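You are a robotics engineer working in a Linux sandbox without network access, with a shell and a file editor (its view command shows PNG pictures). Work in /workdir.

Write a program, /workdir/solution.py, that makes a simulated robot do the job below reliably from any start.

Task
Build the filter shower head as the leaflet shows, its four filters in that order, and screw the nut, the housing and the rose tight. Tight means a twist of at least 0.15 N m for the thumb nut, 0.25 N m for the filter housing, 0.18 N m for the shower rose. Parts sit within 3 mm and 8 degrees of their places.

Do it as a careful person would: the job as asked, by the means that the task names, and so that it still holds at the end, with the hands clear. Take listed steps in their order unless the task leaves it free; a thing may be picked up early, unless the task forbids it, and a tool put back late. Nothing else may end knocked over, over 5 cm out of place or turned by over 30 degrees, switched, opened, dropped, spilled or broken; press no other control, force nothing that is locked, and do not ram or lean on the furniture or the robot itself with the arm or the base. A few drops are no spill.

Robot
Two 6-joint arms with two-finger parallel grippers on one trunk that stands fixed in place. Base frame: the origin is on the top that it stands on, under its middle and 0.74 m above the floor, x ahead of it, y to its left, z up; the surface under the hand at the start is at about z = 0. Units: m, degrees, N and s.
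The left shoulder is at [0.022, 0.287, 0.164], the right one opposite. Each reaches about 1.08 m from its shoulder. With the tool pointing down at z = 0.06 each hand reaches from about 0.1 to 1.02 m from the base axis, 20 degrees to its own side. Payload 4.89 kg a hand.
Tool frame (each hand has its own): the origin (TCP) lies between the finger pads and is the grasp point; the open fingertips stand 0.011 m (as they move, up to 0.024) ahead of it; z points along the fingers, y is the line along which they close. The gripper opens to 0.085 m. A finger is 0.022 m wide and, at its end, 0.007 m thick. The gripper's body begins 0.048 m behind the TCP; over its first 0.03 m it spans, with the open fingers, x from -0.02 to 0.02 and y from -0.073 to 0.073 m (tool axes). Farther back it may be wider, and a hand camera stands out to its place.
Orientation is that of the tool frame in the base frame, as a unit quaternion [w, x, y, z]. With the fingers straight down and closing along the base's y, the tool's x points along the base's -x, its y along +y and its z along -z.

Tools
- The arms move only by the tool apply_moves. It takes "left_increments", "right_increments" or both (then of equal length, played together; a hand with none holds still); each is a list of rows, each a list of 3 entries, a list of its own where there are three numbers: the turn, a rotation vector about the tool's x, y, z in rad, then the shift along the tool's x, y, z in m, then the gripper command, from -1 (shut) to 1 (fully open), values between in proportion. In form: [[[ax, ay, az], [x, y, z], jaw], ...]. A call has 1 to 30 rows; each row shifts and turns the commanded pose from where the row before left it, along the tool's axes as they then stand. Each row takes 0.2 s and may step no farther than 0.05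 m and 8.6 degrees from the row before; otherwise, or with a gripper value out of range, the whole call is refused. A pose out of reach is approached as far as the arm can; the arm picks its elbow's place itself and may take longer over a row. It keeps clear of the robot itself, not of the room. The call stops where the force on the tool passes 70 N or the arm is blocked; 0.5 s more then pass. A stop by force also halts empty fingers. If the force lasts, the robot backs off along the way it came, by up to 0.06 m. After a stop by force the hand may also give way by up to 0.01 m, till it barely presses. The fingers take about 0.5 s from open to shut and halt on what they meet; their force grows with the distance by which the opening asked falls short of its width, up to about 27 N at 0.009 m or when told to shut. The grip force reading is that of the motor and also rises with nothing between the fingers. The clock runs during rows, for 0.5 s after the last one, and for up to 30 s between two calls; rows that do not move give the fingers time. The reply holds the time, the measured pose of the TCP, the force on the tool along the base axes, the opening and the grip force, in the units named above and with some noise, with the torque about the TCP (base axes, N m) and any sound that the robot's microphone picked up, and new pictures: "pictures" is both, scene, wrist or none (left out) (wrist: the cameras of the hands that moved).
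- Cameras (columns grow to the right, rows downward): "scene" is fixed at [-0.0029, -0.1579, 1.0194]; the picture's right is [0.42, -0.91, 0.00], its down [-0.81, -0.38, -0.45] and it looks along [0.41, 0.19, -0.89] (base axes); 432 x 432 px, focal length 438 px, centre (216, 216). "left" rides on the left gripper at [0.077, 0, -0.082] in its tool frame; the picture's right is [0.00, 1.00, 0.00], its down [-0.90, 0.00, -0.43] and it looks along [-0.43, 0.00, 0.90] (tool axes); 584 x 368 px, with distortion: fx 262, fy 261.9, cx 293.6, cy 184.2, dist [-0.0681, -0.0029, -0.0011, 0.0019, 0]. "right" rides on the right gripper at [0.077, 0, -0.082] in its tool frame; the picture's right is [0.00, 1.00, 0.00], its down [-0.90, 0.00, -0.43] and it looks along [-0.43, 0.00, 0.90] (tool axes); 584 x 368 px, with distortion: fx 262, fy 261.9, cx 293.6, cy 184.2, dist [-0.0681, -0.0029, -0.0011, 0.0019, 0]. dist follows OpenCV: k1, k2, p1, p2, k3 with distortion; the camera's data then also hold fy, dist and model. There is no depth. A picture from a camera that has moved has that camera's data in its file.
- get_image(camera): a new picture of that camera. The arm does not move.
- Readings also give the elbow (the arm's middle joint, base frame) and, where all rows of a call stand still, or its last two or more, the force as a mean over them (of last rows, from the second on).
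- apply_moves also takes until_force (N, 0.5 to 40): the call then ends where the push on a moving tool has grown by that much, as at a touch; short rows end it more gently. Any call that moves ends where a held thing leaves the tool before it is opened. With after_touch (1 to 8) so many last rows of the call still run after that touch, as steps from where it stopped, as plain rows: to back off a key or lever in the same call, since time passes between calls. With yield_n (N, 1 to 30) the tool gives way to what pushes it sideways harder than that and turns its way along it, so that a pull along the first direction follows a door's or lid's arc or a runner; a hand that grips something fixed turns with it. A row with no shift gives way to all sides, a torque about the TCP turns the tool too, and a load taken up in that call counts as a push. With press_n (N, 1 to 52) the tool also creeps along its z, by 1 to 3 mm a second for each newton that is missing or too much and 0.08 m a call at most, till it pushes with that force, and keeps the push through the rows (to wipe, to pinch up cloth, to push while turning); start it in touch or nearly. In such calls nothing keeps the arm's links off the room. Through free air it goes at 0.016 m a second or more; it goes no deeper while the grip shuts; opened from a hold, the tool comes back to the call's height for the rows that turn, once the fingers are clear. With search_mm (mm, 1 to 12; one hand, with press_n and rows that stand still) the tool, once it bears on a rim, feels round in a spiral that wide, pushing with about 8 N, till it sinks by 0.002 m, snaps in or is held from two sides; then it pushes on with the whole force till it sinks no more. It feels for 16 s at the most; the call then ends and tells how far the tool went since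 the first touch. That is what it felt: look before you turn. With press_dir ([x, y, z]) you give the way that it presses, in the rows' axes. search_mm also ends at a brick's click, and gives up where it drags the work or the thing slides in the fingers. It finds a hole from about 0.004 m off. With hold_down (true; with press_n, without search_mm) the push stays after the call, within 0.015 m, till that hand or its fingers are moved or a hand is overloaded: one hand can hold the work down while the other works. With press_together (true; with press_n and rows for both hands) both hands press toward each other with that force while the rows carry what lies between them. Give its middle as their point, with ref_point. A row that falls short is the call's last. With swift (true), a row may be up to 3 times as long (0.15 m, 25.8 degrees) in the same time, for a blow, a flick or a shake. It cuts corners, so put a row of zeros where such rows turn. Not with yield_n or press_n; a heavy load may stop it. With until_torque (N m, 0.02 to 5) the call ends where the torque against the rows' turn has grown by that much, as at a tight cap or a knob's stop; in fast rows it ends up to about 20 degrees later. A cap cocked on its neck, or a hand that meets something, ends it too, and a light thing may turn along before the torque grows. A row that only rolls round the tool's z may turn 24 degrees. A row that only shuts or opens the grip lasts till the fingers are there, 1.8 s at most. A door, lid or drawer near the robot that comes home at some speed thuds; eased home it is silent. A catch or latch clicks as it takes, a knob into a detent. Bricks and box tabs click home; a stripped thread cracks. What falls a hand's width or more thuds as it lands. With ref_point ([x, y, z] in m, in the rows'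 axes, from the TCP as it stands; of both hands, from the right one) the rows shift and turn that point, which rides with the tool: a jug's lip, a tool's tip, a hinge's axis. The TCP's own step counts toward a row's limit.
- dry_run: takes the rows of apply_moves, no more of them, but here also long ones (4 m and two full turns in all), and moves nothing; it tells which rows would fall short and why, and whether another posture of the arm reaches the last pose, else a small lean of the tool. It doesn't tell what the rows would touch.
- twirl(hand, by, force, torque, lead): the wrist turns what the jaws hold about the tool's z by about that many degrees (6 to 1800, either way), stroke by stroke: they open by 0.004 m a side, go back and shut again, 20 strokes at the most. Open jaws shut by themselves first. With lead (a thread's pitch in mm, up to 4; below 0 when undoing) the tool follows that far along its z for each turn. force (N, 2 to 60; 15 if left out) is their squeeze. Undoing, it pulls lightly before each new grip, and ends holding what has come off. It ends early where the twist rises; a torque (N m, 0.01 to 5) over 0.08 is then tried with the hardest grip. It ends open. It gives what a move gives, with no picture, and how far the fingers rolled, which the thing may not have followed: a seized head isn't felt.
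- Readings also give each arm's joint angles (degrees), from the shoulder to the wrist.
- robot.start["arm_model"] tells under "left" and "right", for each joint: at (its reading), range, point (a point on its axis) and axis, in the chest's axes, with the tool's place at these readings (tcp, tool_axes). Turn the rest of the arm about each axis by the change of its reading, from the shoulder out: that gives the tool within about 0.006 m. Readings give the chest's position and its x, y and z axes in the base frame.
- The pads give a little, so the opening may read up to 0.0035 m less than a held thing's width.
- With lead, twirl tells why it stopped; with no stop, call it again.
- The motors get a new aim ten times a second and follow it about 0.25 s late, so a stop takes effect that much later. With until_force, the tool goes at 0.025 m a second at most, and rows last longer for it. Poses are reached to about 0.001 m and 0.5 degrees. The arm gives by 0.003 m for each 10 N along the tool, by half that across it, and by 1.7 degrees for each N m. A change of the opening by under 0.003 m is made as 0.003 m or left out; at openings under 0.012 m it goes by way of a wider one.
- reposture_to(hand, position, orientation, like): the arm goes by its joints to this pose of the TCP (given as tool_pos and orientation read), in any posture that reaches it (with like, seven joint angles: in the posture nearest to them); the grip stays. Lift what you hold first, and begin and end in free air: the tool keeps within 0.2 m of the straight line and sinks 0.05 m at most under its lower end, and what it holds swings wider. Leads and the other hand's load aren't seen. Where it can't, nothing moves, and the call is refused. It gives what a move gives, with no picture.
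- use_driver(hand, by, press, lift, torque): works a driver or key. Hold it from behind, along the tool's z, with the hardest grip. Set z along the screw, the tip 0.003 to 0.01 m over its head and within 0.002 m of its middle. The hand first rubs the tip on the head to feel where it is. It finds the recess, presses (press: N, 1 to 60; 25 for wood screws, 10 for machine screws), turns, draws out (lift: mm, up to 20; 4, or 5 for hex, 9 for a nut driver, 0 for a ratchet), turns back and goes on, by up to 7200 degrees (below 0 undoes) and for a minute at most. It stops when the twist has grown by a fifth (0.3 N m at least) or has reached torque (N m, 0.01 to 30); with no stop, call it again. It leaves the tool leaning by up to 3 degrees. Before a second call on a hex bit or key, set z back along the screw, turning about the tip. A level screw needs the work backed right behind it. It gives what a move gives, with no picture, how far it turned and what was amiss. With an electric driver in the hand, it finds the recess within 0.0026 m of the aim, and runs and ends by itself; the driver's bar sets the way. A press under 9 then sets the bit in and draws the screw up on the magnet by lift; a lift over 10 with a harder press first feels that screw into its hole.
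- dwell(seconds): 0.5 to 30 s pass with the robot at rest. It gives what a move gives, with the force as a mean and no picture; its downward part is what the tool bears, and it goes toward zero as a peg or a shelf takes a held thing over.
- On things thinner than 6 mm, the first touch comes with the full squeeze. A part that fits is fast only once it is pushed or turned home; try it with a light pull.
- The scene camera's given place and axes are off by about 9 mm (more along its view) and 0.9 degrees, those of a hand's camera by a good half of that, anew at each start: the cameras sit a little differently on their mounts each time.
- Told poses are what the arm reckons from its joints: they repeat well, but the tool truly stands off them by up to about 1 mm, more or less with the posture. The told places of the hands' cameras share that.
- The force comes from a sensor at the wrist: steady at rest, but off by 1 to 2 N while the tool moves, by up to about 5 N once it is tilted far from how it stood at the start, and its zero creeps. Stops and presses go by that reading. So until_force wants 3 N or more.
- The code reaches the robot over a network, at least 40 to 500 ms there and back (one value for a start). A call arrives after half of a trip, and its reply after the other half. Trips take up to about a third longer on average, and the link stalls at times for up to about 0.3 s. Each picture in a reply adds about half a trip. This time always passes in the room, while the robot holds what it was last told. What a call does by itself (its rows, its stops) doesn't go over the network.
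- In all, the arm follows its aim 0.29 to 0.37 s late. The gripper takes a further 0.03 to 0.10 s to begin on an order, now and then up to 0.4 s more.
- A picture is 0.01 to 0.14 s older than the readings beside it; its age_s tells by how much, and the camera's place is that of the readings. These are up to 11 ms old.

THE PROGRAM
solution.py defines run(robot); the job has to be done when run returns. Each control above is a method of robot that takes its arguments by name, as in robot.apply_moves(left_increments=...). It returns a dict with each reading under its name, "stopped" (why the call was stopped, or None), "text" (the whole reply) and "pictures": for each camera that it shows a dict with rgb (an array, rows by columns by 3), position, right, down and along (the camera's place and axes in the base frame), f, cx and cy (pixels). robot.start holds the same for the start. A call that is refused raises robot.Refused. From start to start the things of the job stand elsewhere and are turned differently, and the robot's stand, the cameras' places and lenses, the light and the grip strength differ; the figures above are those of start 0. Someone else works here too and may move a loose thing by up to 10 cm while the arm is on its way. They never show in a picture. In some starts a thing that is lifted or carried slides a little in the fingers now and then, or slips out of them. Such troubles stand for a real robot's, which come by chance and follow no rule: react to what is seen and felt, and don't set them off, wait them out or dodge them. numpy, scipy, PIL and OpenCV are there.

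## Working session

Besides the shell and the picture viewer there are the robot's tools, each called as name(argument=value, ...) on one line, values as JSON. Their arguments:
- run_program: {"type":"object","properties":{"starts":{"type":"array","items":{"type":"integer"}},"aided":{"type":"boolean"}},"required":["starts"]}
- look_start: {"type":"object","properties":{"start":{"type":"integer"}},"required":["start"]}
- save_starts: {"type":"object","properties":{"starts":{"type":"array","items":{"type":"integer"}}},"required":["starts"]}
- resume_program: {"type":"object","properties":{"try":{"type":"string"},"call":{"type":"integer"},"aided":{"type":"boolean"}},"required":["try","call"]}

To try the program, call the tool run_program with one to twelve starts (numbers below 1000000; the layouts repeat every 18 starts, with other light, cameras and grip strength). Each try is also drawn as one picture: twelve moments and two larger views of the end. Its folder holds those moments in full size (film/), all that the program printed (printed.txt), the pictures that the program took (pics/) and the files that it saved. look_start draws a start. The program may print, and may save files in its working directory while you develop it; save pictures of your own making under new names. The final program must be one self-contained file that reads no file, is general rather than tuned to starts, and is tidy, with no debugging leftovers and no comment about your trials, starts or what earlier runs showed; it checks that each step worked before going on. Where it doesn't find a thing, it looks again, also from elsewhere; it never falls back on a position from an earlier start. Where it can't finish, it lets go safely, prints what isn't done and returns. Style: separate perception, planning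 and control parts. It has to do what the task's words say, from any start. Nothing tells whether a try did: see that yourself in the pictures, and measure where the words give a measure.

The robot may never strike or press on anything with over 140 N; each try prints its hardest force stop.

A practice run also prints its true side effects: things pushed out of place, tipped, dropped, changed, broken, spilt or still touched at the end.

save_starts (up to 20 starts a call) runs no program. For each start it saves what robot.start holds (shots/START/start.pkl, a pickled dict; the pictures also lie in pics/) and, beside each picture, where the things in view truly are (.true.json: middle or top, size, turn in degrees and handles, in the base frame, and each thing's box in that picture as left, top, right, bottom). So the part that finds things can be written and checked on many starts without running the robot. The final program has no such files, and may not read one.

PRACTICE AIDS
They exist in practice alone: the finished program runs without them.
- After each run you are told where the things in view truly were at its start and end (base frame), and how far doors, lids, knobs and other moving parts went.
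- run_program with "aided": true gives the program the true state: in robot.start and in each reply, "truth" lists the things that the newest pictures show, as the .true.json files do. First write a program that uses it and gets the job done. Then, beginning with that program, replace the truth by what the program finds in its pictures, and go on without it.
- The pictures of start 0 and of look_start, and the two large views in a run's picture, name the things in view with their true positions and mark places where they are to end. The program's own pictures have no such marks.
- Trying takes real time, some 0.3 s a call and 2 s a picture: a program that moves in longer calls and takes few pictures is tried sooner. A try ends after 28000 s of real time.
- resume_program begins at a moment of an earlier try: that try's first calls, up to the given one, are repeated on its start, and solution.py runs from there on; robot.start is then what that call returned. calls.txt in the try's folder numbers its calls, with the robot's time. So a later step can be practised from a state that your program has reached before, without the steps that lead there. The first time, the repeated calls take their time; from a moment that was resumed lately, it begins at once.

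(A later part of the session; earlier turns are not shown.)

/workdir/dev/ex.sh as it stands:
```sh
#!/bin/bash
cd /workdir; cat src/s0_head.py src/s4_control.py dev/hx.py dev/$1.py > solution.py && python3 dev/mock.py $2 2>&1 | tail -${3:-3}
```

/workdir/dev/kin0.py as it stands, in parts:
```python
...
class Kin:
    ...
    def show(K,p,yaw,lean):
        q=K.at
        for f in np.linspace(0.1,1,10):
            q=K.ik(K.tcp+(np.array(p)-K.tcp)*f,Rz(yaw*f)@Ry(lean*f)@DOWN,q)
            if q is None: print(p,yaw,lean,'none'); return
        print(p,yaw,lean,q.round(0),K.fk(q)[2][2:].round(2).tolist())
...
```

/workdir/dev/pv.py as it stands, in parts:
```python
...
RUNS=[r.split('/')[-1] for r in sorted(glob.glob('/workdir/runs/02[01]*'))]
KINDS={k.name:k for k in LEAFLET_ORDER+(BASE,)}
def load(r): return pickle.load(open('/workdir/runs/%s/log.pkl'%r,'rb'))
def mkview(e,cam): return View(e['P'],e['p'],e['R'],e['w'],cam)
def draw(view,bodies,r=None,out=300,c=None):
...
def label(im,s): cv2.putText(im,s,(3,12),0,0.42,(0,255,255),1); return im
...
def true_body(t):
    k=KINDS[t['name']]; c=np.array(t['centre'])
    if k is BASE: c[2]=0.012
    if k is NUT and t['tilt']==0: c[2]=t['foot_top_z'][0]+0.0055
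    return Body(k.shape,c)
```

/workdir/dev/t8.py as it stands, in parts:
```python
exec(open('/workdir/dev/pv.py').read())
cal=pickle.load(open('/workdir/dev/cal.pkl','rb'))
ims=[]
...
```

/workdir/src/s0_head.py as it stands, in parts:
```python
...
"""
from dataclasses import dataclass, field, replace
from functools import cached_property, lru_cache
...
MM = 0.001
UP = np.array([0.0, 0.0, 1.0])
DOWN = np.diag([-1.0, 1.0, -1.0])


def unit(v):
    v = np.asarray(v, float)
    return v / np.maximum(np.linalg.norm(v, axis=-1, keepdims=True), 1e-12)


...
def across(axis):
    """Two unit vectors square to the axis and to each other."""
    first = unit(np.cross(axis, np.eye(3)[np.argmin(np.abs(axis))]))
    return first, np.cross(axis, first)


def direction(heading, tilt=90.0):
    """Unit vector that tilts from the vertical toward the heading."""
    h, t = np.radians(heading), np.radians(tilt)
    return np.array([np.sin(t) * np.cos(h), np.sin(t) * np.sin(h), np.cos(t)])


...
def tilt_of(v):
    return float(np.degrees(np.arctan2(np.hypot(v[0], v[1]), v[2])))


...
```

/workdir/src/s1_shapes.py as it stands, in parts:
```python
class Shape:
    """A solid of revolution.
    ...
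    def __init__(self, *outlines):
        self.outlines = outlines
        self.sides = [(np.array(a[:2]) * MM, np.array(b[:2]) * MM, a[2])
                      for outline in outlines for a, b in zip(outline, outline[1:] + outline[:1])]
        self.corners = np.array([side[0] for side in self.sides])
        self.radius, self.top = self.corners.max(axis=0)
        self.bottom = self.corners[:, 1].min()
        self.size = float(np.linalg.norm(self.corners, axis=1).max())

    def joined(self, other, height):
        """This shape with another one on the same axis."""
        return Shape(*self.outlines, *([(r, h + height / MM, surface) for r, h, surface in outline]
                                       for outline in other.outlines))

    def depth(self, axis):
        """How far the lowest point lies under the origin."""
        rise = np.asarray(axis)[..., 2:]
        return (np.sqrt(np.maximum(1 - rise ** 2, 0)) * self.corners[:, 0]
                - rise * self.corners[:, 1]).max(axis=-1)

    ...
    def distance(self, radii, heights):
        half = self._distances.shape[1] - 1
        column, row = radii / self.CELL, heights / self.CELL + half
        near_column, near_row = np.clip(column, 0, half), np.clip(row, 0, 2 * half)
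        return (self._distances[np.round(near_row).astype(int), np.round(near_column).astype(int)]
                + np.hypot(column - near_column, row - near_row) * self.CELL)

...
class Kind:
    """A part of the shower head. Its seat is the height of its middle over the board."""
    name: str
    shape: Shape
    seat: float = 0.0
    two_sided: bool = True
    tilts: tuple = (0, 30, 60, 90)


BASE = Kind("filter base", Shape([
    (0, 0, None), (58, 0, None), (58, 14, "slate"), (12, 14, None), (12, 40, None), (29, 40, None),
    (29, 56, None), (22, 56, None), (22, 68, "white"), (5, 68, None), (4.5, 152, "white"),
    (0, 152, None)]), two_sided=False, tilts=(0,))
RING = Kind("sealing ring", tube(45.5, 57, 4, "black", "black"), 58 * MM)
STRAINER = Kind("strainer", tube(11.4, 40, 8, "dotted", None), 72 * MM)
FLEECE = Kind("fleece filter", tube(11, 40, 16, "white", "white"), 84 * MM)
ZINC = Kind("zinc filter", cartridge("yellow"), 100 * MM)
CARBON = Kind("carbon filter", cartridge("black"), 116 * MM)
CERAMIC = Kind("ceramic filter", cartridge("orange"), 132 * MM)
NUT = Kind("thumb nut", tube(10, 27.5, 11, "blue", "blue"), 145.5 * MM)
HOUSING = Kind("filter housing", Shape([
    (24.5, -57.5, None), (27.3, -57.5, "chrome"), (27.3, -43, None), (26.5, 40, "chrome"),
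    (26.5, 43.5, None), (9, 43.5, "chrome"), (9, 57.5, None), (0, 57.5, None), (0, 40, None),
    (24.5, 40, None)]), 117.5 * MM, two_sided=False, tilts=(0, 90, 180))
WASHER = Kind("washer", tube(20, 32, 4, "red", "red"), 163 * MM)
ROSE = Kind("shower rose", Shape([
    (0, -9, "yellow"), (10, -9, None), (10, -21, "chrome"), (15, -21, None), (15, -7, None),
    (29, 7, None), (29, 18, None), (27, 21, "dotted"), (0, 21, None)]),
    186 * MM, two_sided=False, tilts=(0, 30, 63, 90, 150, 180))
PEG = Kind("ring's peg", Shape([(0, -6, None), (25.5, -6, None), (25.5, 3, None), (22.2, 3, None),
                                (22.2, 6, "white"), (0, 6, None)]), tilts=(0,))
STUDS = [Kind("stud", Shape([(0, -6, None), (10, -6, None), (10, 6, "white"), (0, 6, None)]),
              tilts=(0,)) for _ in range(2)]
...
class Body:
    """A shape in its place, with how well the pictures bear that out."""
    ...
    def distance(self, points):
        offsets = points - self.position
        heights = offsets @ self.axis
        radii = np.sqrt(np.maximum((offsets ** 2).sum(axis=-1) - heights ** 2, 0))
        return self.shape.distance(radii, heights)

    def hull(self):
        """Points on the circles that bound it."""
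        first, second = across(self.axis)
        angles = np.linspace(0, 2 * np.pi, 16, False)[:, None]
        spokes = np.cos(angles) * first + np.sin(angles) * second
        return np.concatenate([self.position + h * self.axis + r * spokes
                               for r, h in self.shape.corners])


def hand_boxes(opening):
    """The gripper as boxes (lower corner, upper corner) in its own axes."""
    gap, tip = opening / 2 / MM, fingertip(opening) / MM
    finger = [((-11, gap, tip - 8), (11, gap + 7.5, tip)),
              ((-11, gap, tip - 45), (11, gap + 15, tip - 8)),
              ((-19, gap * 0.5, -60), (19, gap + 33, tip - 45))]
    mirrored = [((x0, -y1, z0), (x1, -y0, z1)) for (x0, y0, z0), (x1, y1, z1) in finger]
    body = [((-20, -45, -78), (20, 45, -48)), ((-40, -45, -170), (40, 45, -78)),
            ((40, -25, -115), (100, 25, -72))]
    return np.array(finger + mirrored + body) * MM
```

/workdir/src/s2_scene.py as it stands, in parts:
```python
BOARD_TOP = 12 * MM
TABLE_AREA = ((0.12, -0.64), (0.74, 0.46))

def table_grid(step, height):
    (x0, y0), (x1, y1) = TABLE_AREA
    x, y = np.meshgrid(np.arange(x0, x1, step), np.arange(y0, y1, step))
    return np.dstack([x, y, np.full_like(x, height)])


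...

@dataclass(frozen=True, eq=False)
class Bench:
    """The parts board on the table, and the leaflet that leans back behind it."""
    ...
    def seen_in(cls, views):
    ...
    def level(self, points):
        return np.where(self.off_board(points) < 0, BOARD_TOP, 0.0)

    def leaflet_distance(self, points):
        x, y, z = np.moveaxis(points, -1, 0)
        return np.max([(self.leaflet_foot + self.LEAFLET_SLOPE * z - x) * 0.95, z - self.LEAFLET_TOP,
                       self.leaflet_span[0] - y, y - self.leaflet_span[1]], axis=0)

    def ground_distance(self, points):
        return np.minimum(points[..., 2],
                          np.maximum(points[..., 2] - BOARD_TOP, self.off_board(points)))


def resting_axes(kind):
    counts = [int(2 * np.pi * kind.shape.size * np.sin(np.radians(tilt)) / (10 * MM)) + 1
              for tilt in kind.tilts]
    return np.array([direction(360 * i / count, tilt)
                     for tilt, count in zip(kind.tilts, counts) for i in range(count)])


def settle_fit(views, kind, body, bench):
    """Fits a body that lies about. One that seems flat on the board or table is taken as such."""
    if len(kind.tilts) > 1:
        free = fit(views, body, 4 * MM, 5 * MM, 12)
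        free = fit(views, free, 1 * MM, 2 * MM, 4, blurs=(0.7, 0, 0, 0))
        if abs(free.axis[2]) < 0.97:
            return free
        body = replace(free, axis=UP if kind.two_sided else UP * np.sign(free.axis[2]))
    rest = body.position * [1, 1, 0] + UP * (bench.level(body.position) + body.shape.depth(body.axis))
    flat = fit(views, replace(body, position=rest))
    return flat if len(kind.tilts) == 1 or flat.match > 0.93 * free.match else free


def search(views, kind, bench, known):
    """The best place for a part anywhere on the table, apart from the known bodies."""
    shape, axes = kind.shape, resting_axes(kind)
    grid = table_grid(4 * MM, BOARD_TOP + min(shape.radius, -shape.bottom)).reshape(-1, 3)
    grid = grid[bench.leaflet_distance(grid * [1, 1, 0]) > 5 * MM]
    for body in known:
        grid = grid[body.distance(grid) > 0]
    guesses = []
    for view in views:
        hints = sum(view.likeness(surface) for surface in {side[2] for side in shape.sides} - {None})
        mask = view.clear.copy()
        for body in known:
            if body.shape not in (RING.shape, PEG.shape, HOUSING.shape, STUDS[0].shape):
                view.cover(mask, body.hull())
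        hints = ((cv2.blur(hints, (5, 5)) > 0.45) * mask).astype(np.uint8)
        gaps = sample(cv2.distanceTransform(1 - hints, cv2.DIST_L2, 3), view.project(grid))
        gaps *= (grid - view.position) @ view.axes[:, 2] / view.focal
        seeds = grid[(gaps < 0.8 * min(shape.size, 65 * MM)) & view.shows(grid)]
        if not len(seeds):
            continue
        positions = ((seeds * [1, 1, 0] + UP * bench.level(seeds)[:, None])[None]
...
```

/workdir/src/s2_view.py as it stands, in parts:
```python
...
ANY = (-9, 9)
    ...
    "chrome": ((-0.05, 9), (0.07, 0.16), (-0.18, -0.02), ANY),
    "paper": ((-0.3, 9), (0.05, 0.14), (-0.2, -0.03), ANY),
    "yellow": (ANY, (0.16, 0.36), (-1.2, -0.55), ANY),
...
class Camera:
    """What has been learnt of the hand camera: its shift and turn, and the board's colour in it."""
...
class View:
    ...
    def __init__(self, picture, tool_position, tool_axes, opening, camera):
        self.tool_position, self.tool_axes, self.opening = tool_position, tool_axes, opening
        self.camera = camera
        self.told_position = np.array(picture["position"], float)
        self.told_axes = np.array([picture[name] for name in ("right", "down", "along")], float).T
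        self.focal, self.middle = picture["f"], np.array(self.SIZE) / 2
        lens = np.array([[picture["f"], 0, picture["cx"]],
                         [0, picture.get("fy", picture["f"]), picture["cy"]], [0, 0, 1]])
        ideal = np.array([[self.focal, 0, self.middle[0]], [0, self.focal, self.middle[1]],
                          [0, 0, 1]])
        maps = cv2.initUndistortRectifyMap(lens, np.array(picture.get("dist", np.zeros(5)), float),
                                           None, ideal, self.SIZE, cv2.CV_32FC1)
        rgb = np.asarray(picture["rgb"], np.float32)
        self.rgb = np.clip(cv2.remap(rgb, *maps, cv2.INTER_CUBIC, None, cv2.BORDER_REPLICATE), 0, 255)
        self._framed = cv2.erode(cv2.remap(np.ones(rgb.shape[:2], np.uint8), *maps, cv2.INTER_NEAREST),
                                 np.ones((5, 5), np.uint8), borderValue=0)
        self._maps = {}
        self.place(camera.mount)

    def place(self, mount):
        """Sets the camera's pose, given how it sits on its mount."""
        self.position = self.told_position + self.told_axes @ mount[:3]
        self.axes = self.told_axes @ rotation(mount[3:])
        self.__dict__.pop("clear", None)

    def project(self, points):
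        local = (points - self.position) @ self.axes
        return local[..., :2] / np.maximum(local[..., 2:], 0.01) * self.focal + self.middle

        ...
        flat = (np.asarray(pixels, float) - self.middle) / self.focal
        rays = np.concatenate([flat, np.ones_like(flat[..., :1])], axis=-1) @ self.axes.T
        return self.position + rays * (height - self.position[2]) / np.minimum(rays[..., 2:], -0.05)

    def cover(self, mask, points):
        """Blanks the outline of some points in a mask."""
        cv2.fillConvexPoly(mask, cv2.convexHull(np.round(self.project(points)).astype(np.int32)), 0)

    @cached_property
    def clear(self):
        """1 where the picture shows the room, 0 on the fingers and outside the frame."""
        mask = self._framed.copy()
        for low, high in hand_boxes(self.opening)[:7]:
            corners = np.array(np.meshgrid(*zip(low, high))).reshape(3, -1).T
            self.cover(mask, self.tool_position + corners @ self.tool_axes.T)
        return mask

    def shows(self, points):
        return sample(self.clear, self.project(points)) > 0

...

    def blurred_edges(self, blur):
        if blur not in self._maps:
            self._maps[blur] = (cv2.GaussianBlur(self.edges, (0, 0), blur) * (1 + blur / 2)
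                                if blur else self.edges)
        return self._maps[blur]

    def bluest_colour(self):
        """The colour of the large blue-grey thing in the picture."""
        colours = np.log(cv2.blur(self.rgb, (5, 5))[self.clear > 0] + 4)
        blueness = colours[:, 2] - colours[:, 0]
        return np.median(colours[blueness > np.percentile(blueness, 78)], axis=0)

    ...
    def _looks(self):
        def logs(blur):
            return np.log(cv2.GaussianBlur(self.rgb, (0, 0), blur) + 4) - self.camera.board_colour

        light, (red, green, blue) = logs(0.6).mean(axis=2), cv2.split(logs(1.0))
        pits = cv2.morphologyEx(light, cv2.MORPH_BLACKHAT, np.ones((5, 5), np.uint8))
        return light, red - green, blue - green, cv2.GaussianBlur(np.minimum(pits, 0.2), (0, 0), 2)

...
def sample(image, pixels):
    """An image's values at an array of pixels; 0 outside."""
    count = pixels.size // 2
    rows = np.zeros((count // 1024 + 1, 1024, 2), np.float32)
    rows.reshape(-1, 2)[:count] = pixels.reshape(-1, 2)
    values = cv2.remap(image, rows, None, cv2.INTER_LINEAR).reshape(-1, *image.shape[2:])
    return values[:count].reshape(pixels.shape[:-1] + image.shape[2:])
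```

```bash
cd /workdir; python3 - <<'E'
import re
p='src/s0_head.py'; s=open(p).read()
s=s.replace("from dataclasses import","from copy import copy\nfrom dataclasses import")
s=s.replace("DOWN = np.diag([-1.0, 1.0, -1.0])\n","LEVEL = np.eye(3)[:2]\nDOWN = np.diag([-1.0, 1.0, -1.0])\n")
s=s.replace("return first, np.cross(axis, first)","return np.array([first, np.cross(axis, first)])")
open(p,'w').write(s)

p='src/s1_shapes.py'; s=open(p).read()
s=s.replace("""        self.radius, self.top =""","""        self.surfaces = sorted({side[2] for side in self.sides} - {None})
        self.radius, self.top =""")
s=s.replace("""    (24.5, -57.5, None), (27.3, -57.5, "chrome"), (27.3, -43, None), (26.5, 40, "chrome"),
    (26.5, 43.5, None), (9, 43.5, "chrome"), (9, 57.5, None)""","""    (24.5, -57.5, None), (27.3, -57.5, "chrome"), (27.3, -43, None), (26.5, 40, "steel"),
    (26.5, 43.5, None), (9, 43.5, "steel"), (9, 57.5, None)""")
i=s.index("    def hull(self):"); j=s.index("def hand_boxes")
s=s[:i]+'''    def circles(self, profile):
        """Points on the circles through these (radius, height) pairs."""
        angles = np.linspace(0, 2 * np.pi, 20, False)
        spokes = np.c_[np.cos(angles), np.sin(angles)] @ across(self.axis)
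        return np.concatenate([self.position + h * self.axis + r * spokes for r, h in profile])

    def hull(self):
        return self.circles(self.shape.corners)

    def slices(self):
        """Convex sets of points that make up the body."""
        return [self.circles((start, end)) for start, end, _ in self.shape.sides if end[1] > start[1]]


'''+s[j:]
open(p,'w').write(s)

p='src/s2_view.py'; s=open(p).read()
s=s.replace('''    "paper":''','''    "steel": ((-0.6, 9), (0.07, 0.18), (-0.2, -0.02), ANY),
    "paper":''')
i=s.index("    def cover(self"); j=s.index("    def shows(self")
s=s[:i]+'''    def _blanked(self, mask, solids):
        mask = mask.copy()
        for points in solids:
            outline = cv2.convexHull(np.round(self.project(points)).astype(np.int32))
            cv2.fillConvexPoly(mask, outline, 0)
        return mask

    @cached_property
    def clear(self):
        """1 where the picture shows the room, 0 on the fingers and outside the frame."""
        corners = [np.array(np.meshgrid(*zip(*box))).reshape(3, -1).T
                   for box in hand_boxes(self.opening)[:7]]
        return self._blanked(self._framed, self.tool_position + corners @ self.tool_axes.T)

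    def without(self, solids):
        """The same view with some convex sets of points blanked out."""
        view = copy(self)
        view.clear = self._blanked(self.clear, solids)
        return view

'''+s[j:]
# shared caches
s=s.replace('''    @cached_property
    def edges(self):
        """Edges as vectors at twice their angle, of length about 1 on the crest of a clear one."""
        shade''','''    def _find_edges(self):
        """Edges as vectors at twice their angle, of length about 1 on the crest of a clear one."""
        shade''')
i=s.index("    def blurred_edges"); j=s.index("    def bluest_colour")
s=s[:i]+'''    def edges(self, blur):
        if blur not in self._maps:
            self._maps[blur] = cv2.GaussianBlur(self._maps[0], (0, 0), blur) * (1 + blur / 2)
        return self._maps[blur]

'''+s[j:]
s=s.replace("        self._maps = {}\n        self.place(camera.mount)\n","""        self.place(camera.mount)
        if camera.board_colour is None:
            camera.board_colour = self._bluest_colour()
        self._maps = {0: self._find_edges()}
        self._looks = self._find_looks(camera.board_colour)
""")
s=s.replace("        self.camera = camera\n","")
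s=s.replace("def bluest_colour","def _bluest_colour")
s=s.replace("    @cached_property\n    def _looks(self):","    def _find_looks(self, board_colour):")
s=s.replace("- self.camera.board_colour","- board_colour")
open(p,'w').write(s)
E
cat > src/s2_match.py <<'E'


def evidence(view, shape, positions, axes, blur, alike):
    """How well a picture bears out each of many poses of a shape.

    Returns, for the edges and then for each surface, their agreement with the picture and the
    share of them that is in view. Poses that are alike share one sight of the shape.
    """
    to_eye = view.position - positions
    distances = np.linalg.norm(to_eye, axis=1)
    rises = (to_eye * axes).sum(axis=1)
    facing = unit(to_eye - axes * rises[:, None] + 1e-9)
    frames = (np.stack([facing, np.cross(axes, facing), axes], axis=1) @ view.axes).astype(np.float32)
    origins = (-to_eye @ view.axes).astype(np.float32)[:, None]
    step = 5 if alike else 12
    tilts = np.round(np.degrees(np.arccos(np.clip(rises / distances, -1, 1))) / step).astype(int)
    ranges = np.clip(np.round(np.log2(distances) * 2), -7, 0).astype(int)
    sights = np.full(len(tilts), tilts[0] * 8 - ranges[0]) if alike else tilts * 8 - ranges
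    thin = slice(None, None, 1 if blur < 1 else 2 if alike else 3)
    result = np.zeros((1 + len(shape.surfaces), 2, len(positions)))

    def flatten(points, chosen):
        local = points @ frames[chosen] + origins[chosen]
        flat = local[..., :2] / np.maximum(local[..., 2:], 0.01)
        pixels = flat * view.focal + view.middle.astype(np.float32)
        return flat, pixels, sample(view.clear, pixels)

    for sight in np.unique(sights):
        edges, tangents, patches = shape.sight(sight // 8 * step, 2.0 ** -(sight % 8 / 2))
        chosen = np.flatnonzero(sights == sight)
        flat, pixels, seen = flatten(edges[thin], chosen)
        way = tangents[thin] @ frames[chosen]
        x, y = (way[..., i] - flat[..., i] * way[..., 2] for i in (0, 1))
        found = sample(view.edges(blur), pixels)
        along = (found[..., 0] * (y * y - x * x) - found[..., 1] * 2 * x * y) / (x * x + y * y + 1e-9)
        result[0][:, chosen] = (along * seen).mean(axis=1), seen.mean(axis=1)
        count = sum(len(points[thin]) for points in patches.values())
        for surface, points in patches.items():
            _, pixels, seen = flatten(points[thin], chosen)
            agreement = (sample(view.likeness(surface), pixels) * seen).sum(axis=1)
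            result[1 + shape.surfaces.index(surface)][:, chosen] = np.array(
                [agreement, seen.sum(axis=1)]) / count
    return result


def matches(views, shape, positions, axes, blur=0.0, alike=True):
    """A figure from 0 to about 1 for each pose, over all the views."""
    total = sum(evidence(view, shape, positions, axes, blur, alike) for view in views)
    agreement, seen = total[:, 0], total[:, 1]
    weights = np.clip(seen[1:] / 0.1, 1e-3, 1)
    likeness = (agreement[1:] + 0.004) / (seen[1:] + 0.01) + 0.02
    colour = np.exp((weights * np.log(likeness)).sum(axis=0) / weights.sum(axis=0))
    return agreement[0] / np.maximum(seen[0], 0.6) * (0.2 + 0.8 * colour)


COARSE, FINE = (2, 1.4, 1, 0.7, 0, 0, 0, 0), (0.7, 0, 0, 0, 0)


def fit(views, body, shifts, tilts=(), blurs=COARSE):
    """Moves a body to where it best suits the views.

    Its position may change by about each of the shifts, and its axis by about each of the tilts.
    """
    views = [view for view in views if view.shows(body.hull()).mean() > 0.2]
    if not views:
        return replace(body, match=0.0)
    modes = np.array([[*shift, 0, 0, 0] for shift in shifts] + [[0, 0, 0, *tilt] for tilt in tilts])
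    dice = np.random.default_rng(0)
    mean, spread = np.zeros(len(modes)), np.eye(len(modes))

    def poses(draws):
        changes = draws @ modes
        return body.position + changes[:, :3], unit(body.axis + changes[:, 3:])

    for blur in blurs:
        draws = np.vstack([mean, dice.multivariate_normal(mean, spread, 40 * len(modes))])
        scores = matches(views, body.shape, *poses(draws), blur) - 0.002 * (draws ** 2).sum(axis=1)
        best = draws[np.argsort(-scores)[:len(draws) // 8]]
        spread = 0.15 * spread + 0.85 * (best - mean).T @ (best - mean) / len(best)
        mean = best.mean(axis=0)
    positions, axes = poses(mean[None])
    return Body(body.shape, positions[0], axes[0], float(matches(views, body.shape, positions, axes)[0]))


def fit_freely(views, body):
    """Fits a body that may lie in any way."""
    body = fit(views, body, np.eye(3) * 4 * MM, across(body.axis) * 0.2)
    return fit(views, body, np.eye(3) * 1.5 * MM, across(body.axis) * 0.07, FINE)
E
python3 - <<'E'
p='/workdir/src/s2_scene.py'; s=open(p).read()
i=s.index("def resting_axes")
s=s[:i]
s=s.replace('''    def ground_distance(self''','''    def leaflet_sheet(self, lowest):
        """The corners of the leaflet from this height up."""
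        return np.array([[self.leaflet_foot + self.LEAFLET_SLOPE * z, y, z]
                         for y in np.add(self.leaflet_span, (-0.01, 0.01))
                         for z in (lowest, self.LEAFLET_TOP)])

    def ground_distance(self''')
s+='''def resting_axes(kind):
    """The ways in which a part may lie, about 10 mm apart at its ends."""
    counts = [int(2 * np.pi * kind.shape.size * np.sin(np.radians(tilt)) / (10 * MM)) + 1
              for tilt in kind.tilts]
    return np.array([direction(360 * i / count, tilt)
                     for tilt, count in zip(kind.tilts, counts) for i in range(count)])


def guess_places(views, kind, shape, bench):
    """A few different places on the table where the views may show a part, the likeliest first."""
    axes = resting_axes(kind)
    grid = table_grid(4 * MM, BOARD_TOP + min(shape.radius, -shape.bottom)).reshape(-1, 3)
    grid = grid[bench.leaflet_distance(grid * [1, 1, 0]) > 5 * MM]
    guesses = []
    for view in views:
        hints = sum(view.likeness(surface) for surface in kind.shape.surfaces)
        hints = ((cv2.blur(hints, (5, 5)) > 0.45) * view.clear).astype(np.uint8)
        gaps = sample(cv2.distanceTransform(1 - hints, cv2.DIST_L2, 3), view.project(grid))
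        gaps *= (grid - view.position) @ view.axes[:, 2] / view.focal
        seeds = grid[(gaps < 0.8 * min(shape.size, 65 * MM)) & view.shows(grid)]
        if len(seeds):
            feet = seeds * [1, 1, 0] + UP * bench.level(seeds)[:, None]
            positions = (feet + UP * shape.depth(axes)[:, None, None]).reshape(-1, 3)
            turned = np.repeat(axes, len(seeds), axis=0)
            scores = matches([view], shape, positions, turned, 1.4, alike=False)
            guesses += [Body(shape, positions[i], turned[i], scores[i])
                        for i in np.argsort(-scores)[:300]]

    def differ(a, b):
        cosine = abs(a.axis @ b.axis) if kind.two_sided else a.axis @ b.axis
        return np.linalg.norm(a.position - b.position) > 0.3 * shape.size or cosine < 0.7

    chosen = []
    for guess in sorted(guesses, key=lambda body: -body.match):
        if len(chosen) < 8 and all(differ(guess, other) for other in chosen):
            chosen.append(guess)
    return chosen


def calibrate(camera, views, bodies):
    """Finds how the camera sits on its mount, from upright bodies that several views show.

    Returns whether the views then agree with each other.
    """
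    for reach in (6 * MM, 2 * MM, 1 * MM):
        sightings = []
        for view in views:
            for index, body in enumerate(bodies):
                tall = body.shape is BASE.shape
                if view.shows(body.hull()).mean() > 0.95:
                    seen = fit([view], body, LEVEL * reach, LEVEL * reach * 6 if tall else ())
                    heights = [body.shape.top, 20 * MM] if tall else [body.shape.top]
                    sightings += [(view, index, height, view.project(seen.position + seen.axis * height))
                                  for height in heights if seen.match > 0.3]
        if len(sightings) < 12:
            return False

        def misses(values):
            for view in views:
                view.place(values[:6])
            shifts = values[6:].reshape(-1, 2) @ LEVEL
            return np.concatenate([view.project(bodies[i].position + shifts[i] + UP * height) - pixel
                                   for view, i, height, pixel in sightings] + [values * 20])

        found = least_squares(misses, np.r_[camera.mount, np.zeros(2 * len(bodies))],
                              loss="cauchy", f_scale=reach / MM * 0.4, x_scale=MM)
        error = np.median(np.abs(misses(found.x)))
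        camera.mount = found.x[:6]
        bodies = [replace(body, position=body.position + shift)
                  for body, shift in zip(bodies, found.x[6:].reshape(-1, 2) @ LEVEL)]
    return error < 0.5


class Scene:
    """Where the things on the table are. The base's body grows with each part that is put on."""

    SEARCH_ORDER = (BASE, NUT, WASHER, CERAMIC, ZINC, CARBON, RING, FLEECE, STRAINER, STUD, ROSE,
                    HOUSING)

    def __init__(self):
        self.camera = Camera()
        self.bench = None
        self.bodies = {}
        self.built = []

    def shape_of(self, kind):
        return assembly(tuple(self.built)) if kind is BASE else kind.shape

    def others(self, kind):
        return [body for other, body in self.bodies.items() if other is not kind]

    def add_to_base(self, kind):
        self.built.append(kind)
        self.bodies.pop(kind, None)
        self.bodies[BASE] = replace(self.bodies[BASE], shape=self.shape_of(BASE))

    def unhidden(self, views, kind, height):
        """The views without the other things that rise above this height."""
        solids = [points for other, body in self.bodies.items() if other not in (kind, HOUSING)
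                  for points in body.slices() if points[:, 2].max() > height]
        return [view.without(solids) for view in views]

    def _fit_lying(self, views, kind, body):
        """Fits a body that lies about. One that seems to lie flat is taken as such."""
        if len(kind.tilts) == 1:
            return fit(views, body, LEVEL * 4 * MM)
        free = fit_freely(views, body)
        if abs(free.axis[2]) < 0.96:
            return free
        axis = UP if kind.two_sided else UP * np.sign(free.axis[2])
        rests = (self.bench.level(free.position), PEG_REST)[:2 if kind in PEGS else 1]
        flat = max((fit(views, Body(body.shape, free.position * [1, 1, 0]
                                    + UP * (rest + body.shape.depth(axis)), axis), LEVEL * 3 * MM)
                    for rest in rests), key=lambda found: found.match)
        return flat if flat.match > 0.9 * free.match else free

    def recheck(self, views, kind):
        """Fits a thing near where it was last seen. Returns whether it is there."""
        body = self.bodies[kind]
        views = self.unhidden(views, kind, max(body.hull()[:, 2].max(), 27 * MM))
        found = self._fit_lying(views, kind, body)
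        if found.match > kind.least_match:
            self.bodies[kind] = found
        return found.match > kind.least_match

    def search(self, views, kind):
        """Looks for a thing anywhere on the table. Returns whether it was found."""
        self.bodies.pop(kind, None)
        views = [view.without([self.bench.leaflet_sheet(50 * MM)]) for view in views]
        unexplained = self.unhidden(views, kind, 27 * MM if kind in PEGS else 15 * MM)
        found = [self._fit_lying(unexplained, kind, guess)
                 for guess in guess_places(unexplained, kind, self.shape_of(kind), self.bench)]
        found = [body for body in found if body.match > kind.least_match and self._has_room(body)]
        if found:
            self.bodies[kind] = max(found, key=lambda body: body.match)
        return bool(found)

    def _has_room(self, body):
        points = body.hull()
        gaps = [other.distance(points) for other in self.bodies.values()]
        return np.min(gaps + [self.bench.leaflet_distance(points)]) > -4 * MM and body.lowest > -6 * MM
'''
open(p,'w').write(s)
p='/workdir/src/s1_shapes.py'; s=open(p).read()
s=s.replace("    tilts: tuple = (0, 30, 60, 90)\n","    tilts: tuple = (0, 30, 60, 90)\n    least_match: float = 0.2\n")
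i=s.index('STUDS = ['); j=s.index("@dataclass(frozen=True, eq=False)\nclass Body")
s=s[:i]+'''STUD = Kind("spare stud", Shape([(0, -6, None), (10, -6, None), (10, 6, "white"), (0, 6, None)]),
            tilts=(0,))
PEGS = {RING: PEG, WASHER: replace(STUD, name="washer's peg")}
PEG_REST = 21 * MM
LEAFLET_ORDER = (RING, STRAINER, FLEECE, ZINC, CARBON, CERAMIC, NUT, HOUSING, WASHER, ROSE)


@lru_cache(maxsize=None)
def assembly(parts):
    """The shape of the base with these parts on it."""
    return assembly(parts[:-1]).joined(parts[-1].shape, parts[-1].seat) if parts else BASE.shape


'''+s[j:]
open(p,'w').write(s)
E
cat > dev/t7.py <<'E'
exec(open('/workdir/dev/pv.py').read())
cal=pickle.load(open('/workdir/dev/cal.pkl','rb'))
tag=sys.argv[1]; ims=[]
for r in RUNS[int(sys.argv[2]):int(sys.argv[3])]:
    l=load(r); S=Scene(); S.camera.mount=cal[r][0]; mkview(l[1],S.camera)
    E=[e for e in l if e['tag']==tag]; V=[mkview(e,S.camera) for e in E]; T={}
    if not E: continue
    for e in E: T.update(e['truth'])
    S.bench=Bench.seen_in(V); o=[]
    for k in S.SEARCH_ORDER:
        t0=time.time(); t=T.get(k.name); C=[]
        f=S._has_room
        def spy(b,f=f): C.append((b,f(b))); return C[-1][1]
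        S._has_room=spy; object.__setattr__(k,'least_match',0.1); ok=S.search(V,k); del S._has_room
        if not ok: o.append('%s none(%s)'%(k.name[:8],t and t['tilt'])); continue
        b=S.bodies[k]; ref=true_body(t).position if t else b.position
        wrong=[c.match for c,room in C if room and np.linalg.norm(c.position-ref)>0.015]
        err=np.linalg.norm(b.position-ref)*1000; tl=tilt_of(b.axis); tt=t['tilt'] if t else 0
        if k.two_sided: tl=min(tl,180-tl); tt=min(tt,180-tt)
        bad=err>7 or abs(tl-tt)>10 or (not t and k.name in KINDS)
        o.append('%s %.2f/%.2f%s%s'%(k.name.replace('filter','').replace('shower','').strip()[:5],b.match,max(wrong+[0]),' BAD(e%.0f t%.0f/%d)'%(err,tl,tt) if bad else '',' %.0fs'%(time.time()-t0) if time.time()-t0>2 else ''))
        if bad or b.match<0.25:
            v=max(V,key=lambda v:v.shows(b.hull()).mean()-np.linalg.norm(v.position-b.position)); ims.append(label(draw(v,[b],out=250),r[-3:]+o[-1]))
        if b.match<0.2: del S.bodies[k]
        elif k in PEGS and b.lowest>0.018: S.bodies[PEGS[k]]=Body(PEGS[k].shape,b.position*[1,1,0]+UP*0.018)
    print(r[-3:],'|'.join(o))
if ims: grid(ims[:15],5,'/workdir/v/a%s.png'%sys.argv[2])
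E
export OMP_NUM_THREADS=1; rm -f v/a?.png; python3 dev/t7.py survey 0 4 > /tmp/o1 & python3 dev/t7.py survey 4 8 > /tmp/o2; wait; cat /tmp/o1 /tmp/o2
```

```text
111 base 0.51/0.00|thumb 0.71/0.00|washe 0.78/0.00|ceram 0.50/0.00|zinc 0.43/0.00|carbo 0.43/0.00|seali 0.59/0.52|fleec 0.72/0.29|strai 0.59/0.25|spare 0.54/0.11|rose 0.24/0.24 BAD(e338 t68/63) 5s|housi 0.34/0.20 8s
109 base 0.51/0.00|thumb 0.71/0.00|washe 0.77/0.00|ceram 0.50/0.00|zinc 0.44/0.00|carbo 0.41/0.18|seali 0.61/0.19|fleec 0.57/0.12|strai 0.58/0.35|spare 0.54/0.13|rose 0.53/0.00 6s|housi 0.31/0.00 7s
110 base 0.44/0.00|thumb 0.62/0.00|washe 0.66/0.00|ceram 0.46/0.00|zinc 0.51/0.00|carbo 0.43/0.00|seali 0.59/0.00|fleec 0.61/0.13|strai 0.60/0.20|spare 0.57/0.00|rose 0.50/0.32 5s|housi 0.30/0.30 BAD(e470 t94/90) 6s
112 base 0.40/0.00|thumb 0.59/0.00|washe 0.76/0.00|ceram 0.51/0.00|zinc 0.47/0.12|carbo 0.37/0.00|seali 0.62/0.20|fleec 0.67/0.00|strai 0.62/0.30|spare 0.33/0.20|rose 0.58/0.36 5s|housi 0.34/0.12 7s
116 base 0.47/0.00|thumb 0.68/0.00|washe 0.75/0.00|ceram 0.42/0.19|zinc 0.48/0.14|carbo 0.41/0.12|seali 0.62/0.12|fleec 0.73/0.18|strai 0.60/0.27|spare 0.54/0.00|rose 0.56/0.26 6s|housi 0.39/0.20 7s
117 base 0.47/0.00|thumb 0.47/0.00|washe 0.76/0.00|ceram 0.48/0.00 BAD(e3 t19/0)|zinc 0.43/0.00|carbo 0.42/0.00|seali 0.58/0.20|fleec 0.71/0.15|strai 0.51/0.22|spare 0.37/0.20|rose 0.46/0.32 4s|housi 0.33/0.14 6s
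121 base 0.45/0.00|thumb 0.55/0.00|washe 0.68/0.00|ceram 0.51/0.00|zinc 0.50/0.00|carbo 0.42/0.00|seali 0.61/0.00|fleec 0.64/0.00|strai 0.63/0.19|spare 0.48/0.14|rose 0.55/0.24 5s|housi 0.33/0.14 6s
125 base 0.46/0.00|thumb 0.49/0.00|washe 0.75/0.00|ceram 0.53/0.00 BAD(e3 t11/0)|zinc 0.45/0.00|carbo 0.43/0.20|seali 0.54/0.00|fleec 0.65/0.46|strai 0.27/0.25|spare 0.68/0.26|rose 0.36/0.23 4s|filter h none(90)
```

```bash
cd /workdir; python3 -c "
import cv2,numpy as np
a=[cv2.imread(f) for f in ('v/a0.png','v/a4.png')]; cv2.imwrite('v/a.png',np.vstack(a))"
cat > dev/t8.py <<'E'
exec(open('/workdir/dev/pv.py').read())
cal=pickle.load(open('/workdir/dev/cal.pkl','rb'))
ims=[]
for r,n in ((RUNS[0],ROSE),(RUNS[7],HOUSING),(RUNS[7],STRAINER),(RUNS[2],HOUSING)):
    l=load(r); cam=Camera(cal[r][0]); mkview(l[1],cam)
    E=[e for e in l if e['tag']=='survey']; V=[mkview(e,cam) for e in E]; T={}
    for e in E: T.update(e['truth'])
    t=T[n.name]; print(t); b=true_body(t)
    C=[fit_freely(V,replace(b,axis=direction(h,t['tilt']))) for h in range(0,360,20)]; b=max(C,key=lambda b:b.match)
    for v in V:
        if v.shows(b.hull()).mean()>0.2: ims.append(label(draw(v,[b],out=300),'%s %.2f %.2f %s t%.0f'%(r[-3:],b.match,matches([v],b.shape,b.position[None],b.axis[None])[0],(b.position*1000).round(),tilt_of(b.axis))))
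grid(ims,5,'/workdir/v/b.png')
E
python3 dev/t8.py
```

```text
{'name': 'shower rose', 'centre': [0.428, -0.418, 0.023], 'size': [0.058, 0.058, 0.042], 'yaw': -66.0, 'tilt': 63, 'foot_top_z': [-0.017, 0.063]}
{'name': 'filter housing', 'centre': [0.486, -0.054, 0.039], 'size': [0.054, 0.054, 0.115], 'yaw': 158.0, 'tilt': 90, 'foot_top_z': [0.012, 0.066]}
{'name': 'strainer', 'centre': [0.438, 0.08, 0.016], 'size': [0.04, 0.04, 0.008], 'yaw': 127.0, 'tilt': 0, 'foot_top_z': [0.012, 0.02]}
{'name': 'filter housing', 'centre': [0.434, 0.111, 0.039], 'size': [0.054, 0.054, 0.115], 'yaw': -152.0, 'tilt': 90, 'foot_top_z': [0.012, 0.066]}
```

View /workdir/v/a.png

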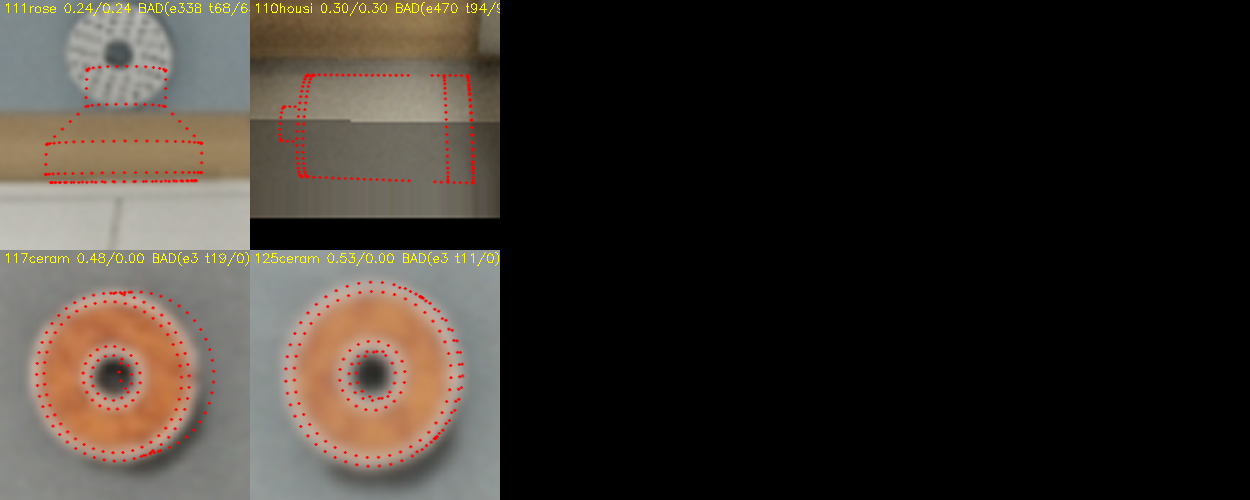

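View /workdir/v/b.png

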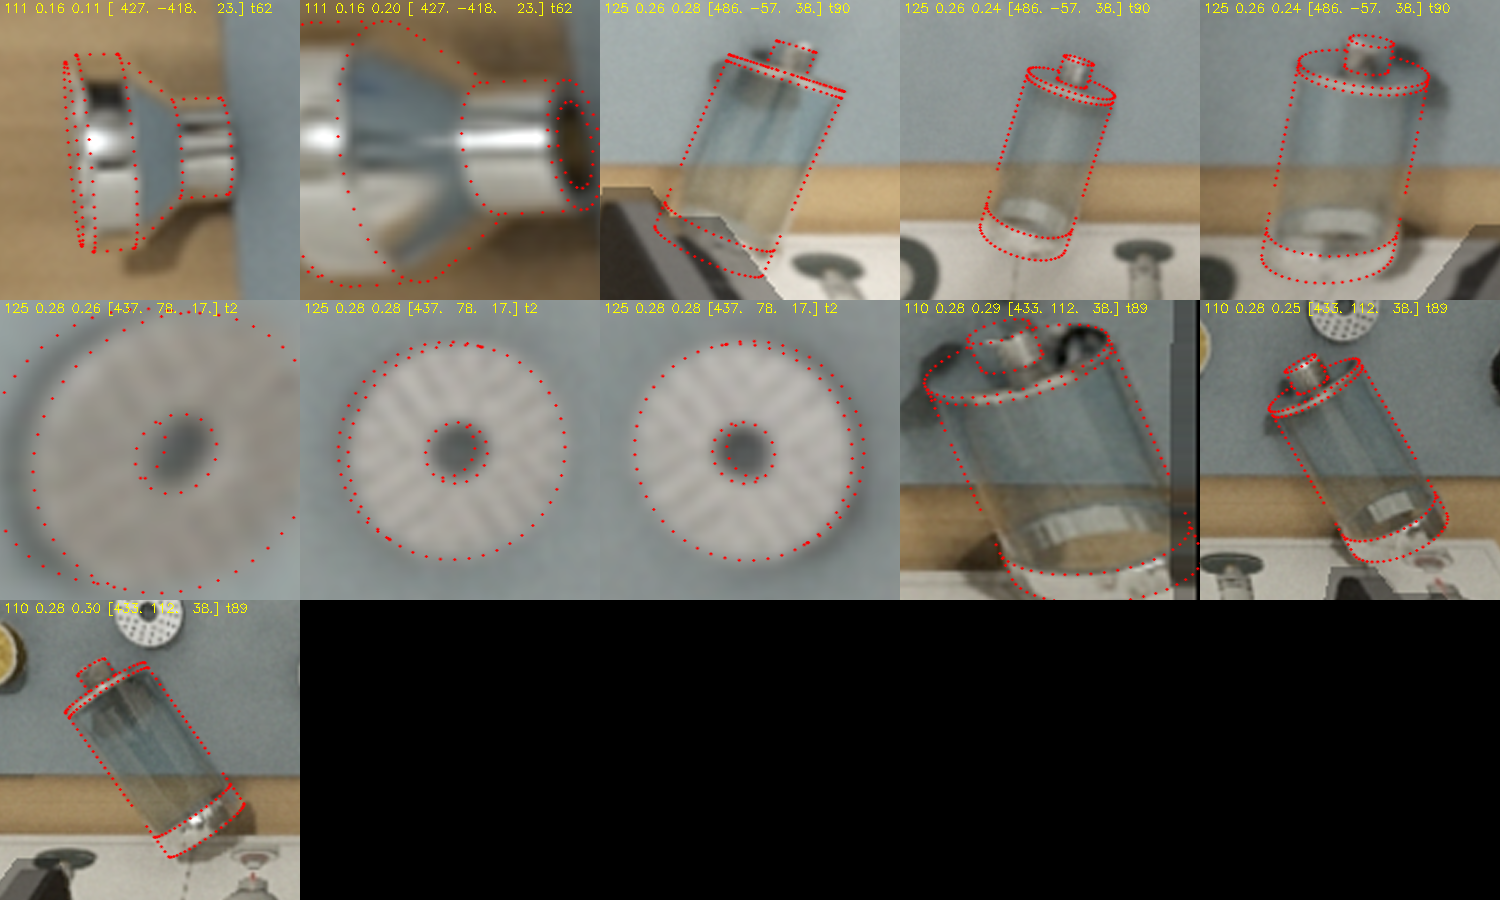

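```bash
cd /workdir; python3 - <<'E'
p='src/s1_shapes.py'; s=open(p).read()
s=s.replace("(29, 7, None), (29, 18, None)",'(29, 7, "chrome"), (29, 18, None)')
open(p,'w').write(s)
p='src/s2_match.py'; s=open(p).read()
s=s.replace("np.maximum(seen[0], 0.6)","np.maximum(seen[0], 0.85)")
open(p,'w').write(s)
p='src/s2_scene.py'; s=open(p).read()
s=s.replace("(0.74, 0.46))","(0.68, 0.46))").replace("leaflet_sheet(50 * MM)","leaflet_sheet(90 * MM)")
open(p,'w').write(s)
p='dev/t7.py'; s=open(p).read()
s=s.replace("        if b.match<0.2: del","""        W=[c for c,room in C if room and np.linalg.norm(c.position-ref)>0.015 and c.match>0.24 and c is not b]
        if W:
            c=max(W,key=lambda c:c.match); v=max(V,key=lambda v:v.shows(c.hull()).mean()-np.linalg.norm(v.position-c.position)); ims.append(label(draw(v,[c],out=250),'2nd '+r[-3:]+o[-1]))
        if b.match<0.2: del""")
open(p,'w').write(s)
E
cat > dev/t7.sh <<'E'
cd /workdir; export OMP_NUM_THREADS=1; rm -f v/a?.png; python3 dev/t7.py $1 0 4 > /tmp/o1 & python3 dev/t7.py $1 4 8 > /tmp/o2; wait; cat /tmp/o1 /tmp/o2
python3 -c "
import cv2,glob,numpy as np
cv2.imwrite('v/a.png',np.vstack([cv2.imread(f) for f in sorted(glob.glob('v/a?.png'))]))"
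E
bash dev/t7.sh survey
```

```text
111 base 0.51/0.00|thumb 0.71/0.00|washe 0.78/0.00|ceram 0.50/0.00|zinc 0.43/0.00|carbo 0.43/0.00|seali 0.59/0.52|fleec 0.72/0.29|strai 0.59/0.25|spare 0.54/0.11|rose 0.22/0.15 5s|housi 0.34/0.21 7s
109 base 0.51/0.00|thumb 0.71/0.00|washe 0.77/0.00|ceram 0.50/0.00|zinc 0.44/0.00|carbo 0.41/0.18|seali 0.61/0.19|fleec 0.57/0.12|strai 0.58/0.35|spare 0.54/0.13|rose 0.46/0.00 BAD(e7 t26/0) 5s|housi 0.31/0.00 6s
110 base 0.44/0.00|thumb 0.62/0.00|washe 0.66/0.00|ceram 0.46/0.00|zinc 0.51/0.00|carbo 0.43/0.00|seali 0.59/0.00|fleec 0.61/0.13|strai 0.60/0.20|spare 0.57/0.00|rose 0.42/0.32 BAD(e5 t30/0) 4s|housi 0.28/0.00 5s
112 base 0.40/0.00|thumb 0.59/0.00|washe 0.76/0.00|ceram 0.51/0.00|zinc 0.47/0.12|carbo 0.37/0.00|seali 0.62/0.20|fleec 0.67/0.00|strai 0.62/0.30|spare 0.33/0.20|rose 0.44/0.38 BAD(e5 t17/0) 5s|housi 0.34/0.00 5s
116 base 0.47/0.00|thumb 0.68/0.00|washe 0.75/0.00|ceram 0.42/0.19|zinc 0.48/0.14|carbo 0.41/0.12|seali 0.62/0.12|fleec 0.73/0.18|strai 0.60/0.27|spare 0.54/0.00|rose 0.50/0.25 BAD(e10 t21/0) 5s|housi 0.39/0.20 6s
117 base 0.47/0.00|thumb 0.47/0.00|washe 0.76/0.00|ceram 0.48/0.00 BAD(e3 t19/0)|zinc 0.43/0.00|carbo 0.42/0.13|seali 0.58/0.20|fleec 0.71/0.15|strai 0.51/0.22|spare 0.37/0.20|rose 0.46/0.00 BAD(e9 t16/0) 4s|housi 0.33/0.14 5s
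121 base 0.45/0.00|thumb 0.55/0.00|washe 0.68/0.00|ceram 0.51/0.00|zinc 0.50/0.00|carbo 0.42/0.00|seali 0.61/0.17|fleec 0.64/0.00|strai 0.63/0.19|spare 0.48/0.14|rose 0.48/0.00 BAD(e10 t18/0) 5s|housi 0.33/0.14 5s
125 base 0.46/0.00|thumb 0.49/0.00|washe 0.75/0.00|ceram 0.53/0.00 BAD(e3 t11/0)|zinc 0.45/0.00|carbo 0.43/0.20|seali 0.54/0.19|fleec 0.65/0.46|strai 0.27/0.18|spare 0.68/0.26|rose 0.36/0.00 BAD(e7 t16/0) 4s|filter h none(90)
```

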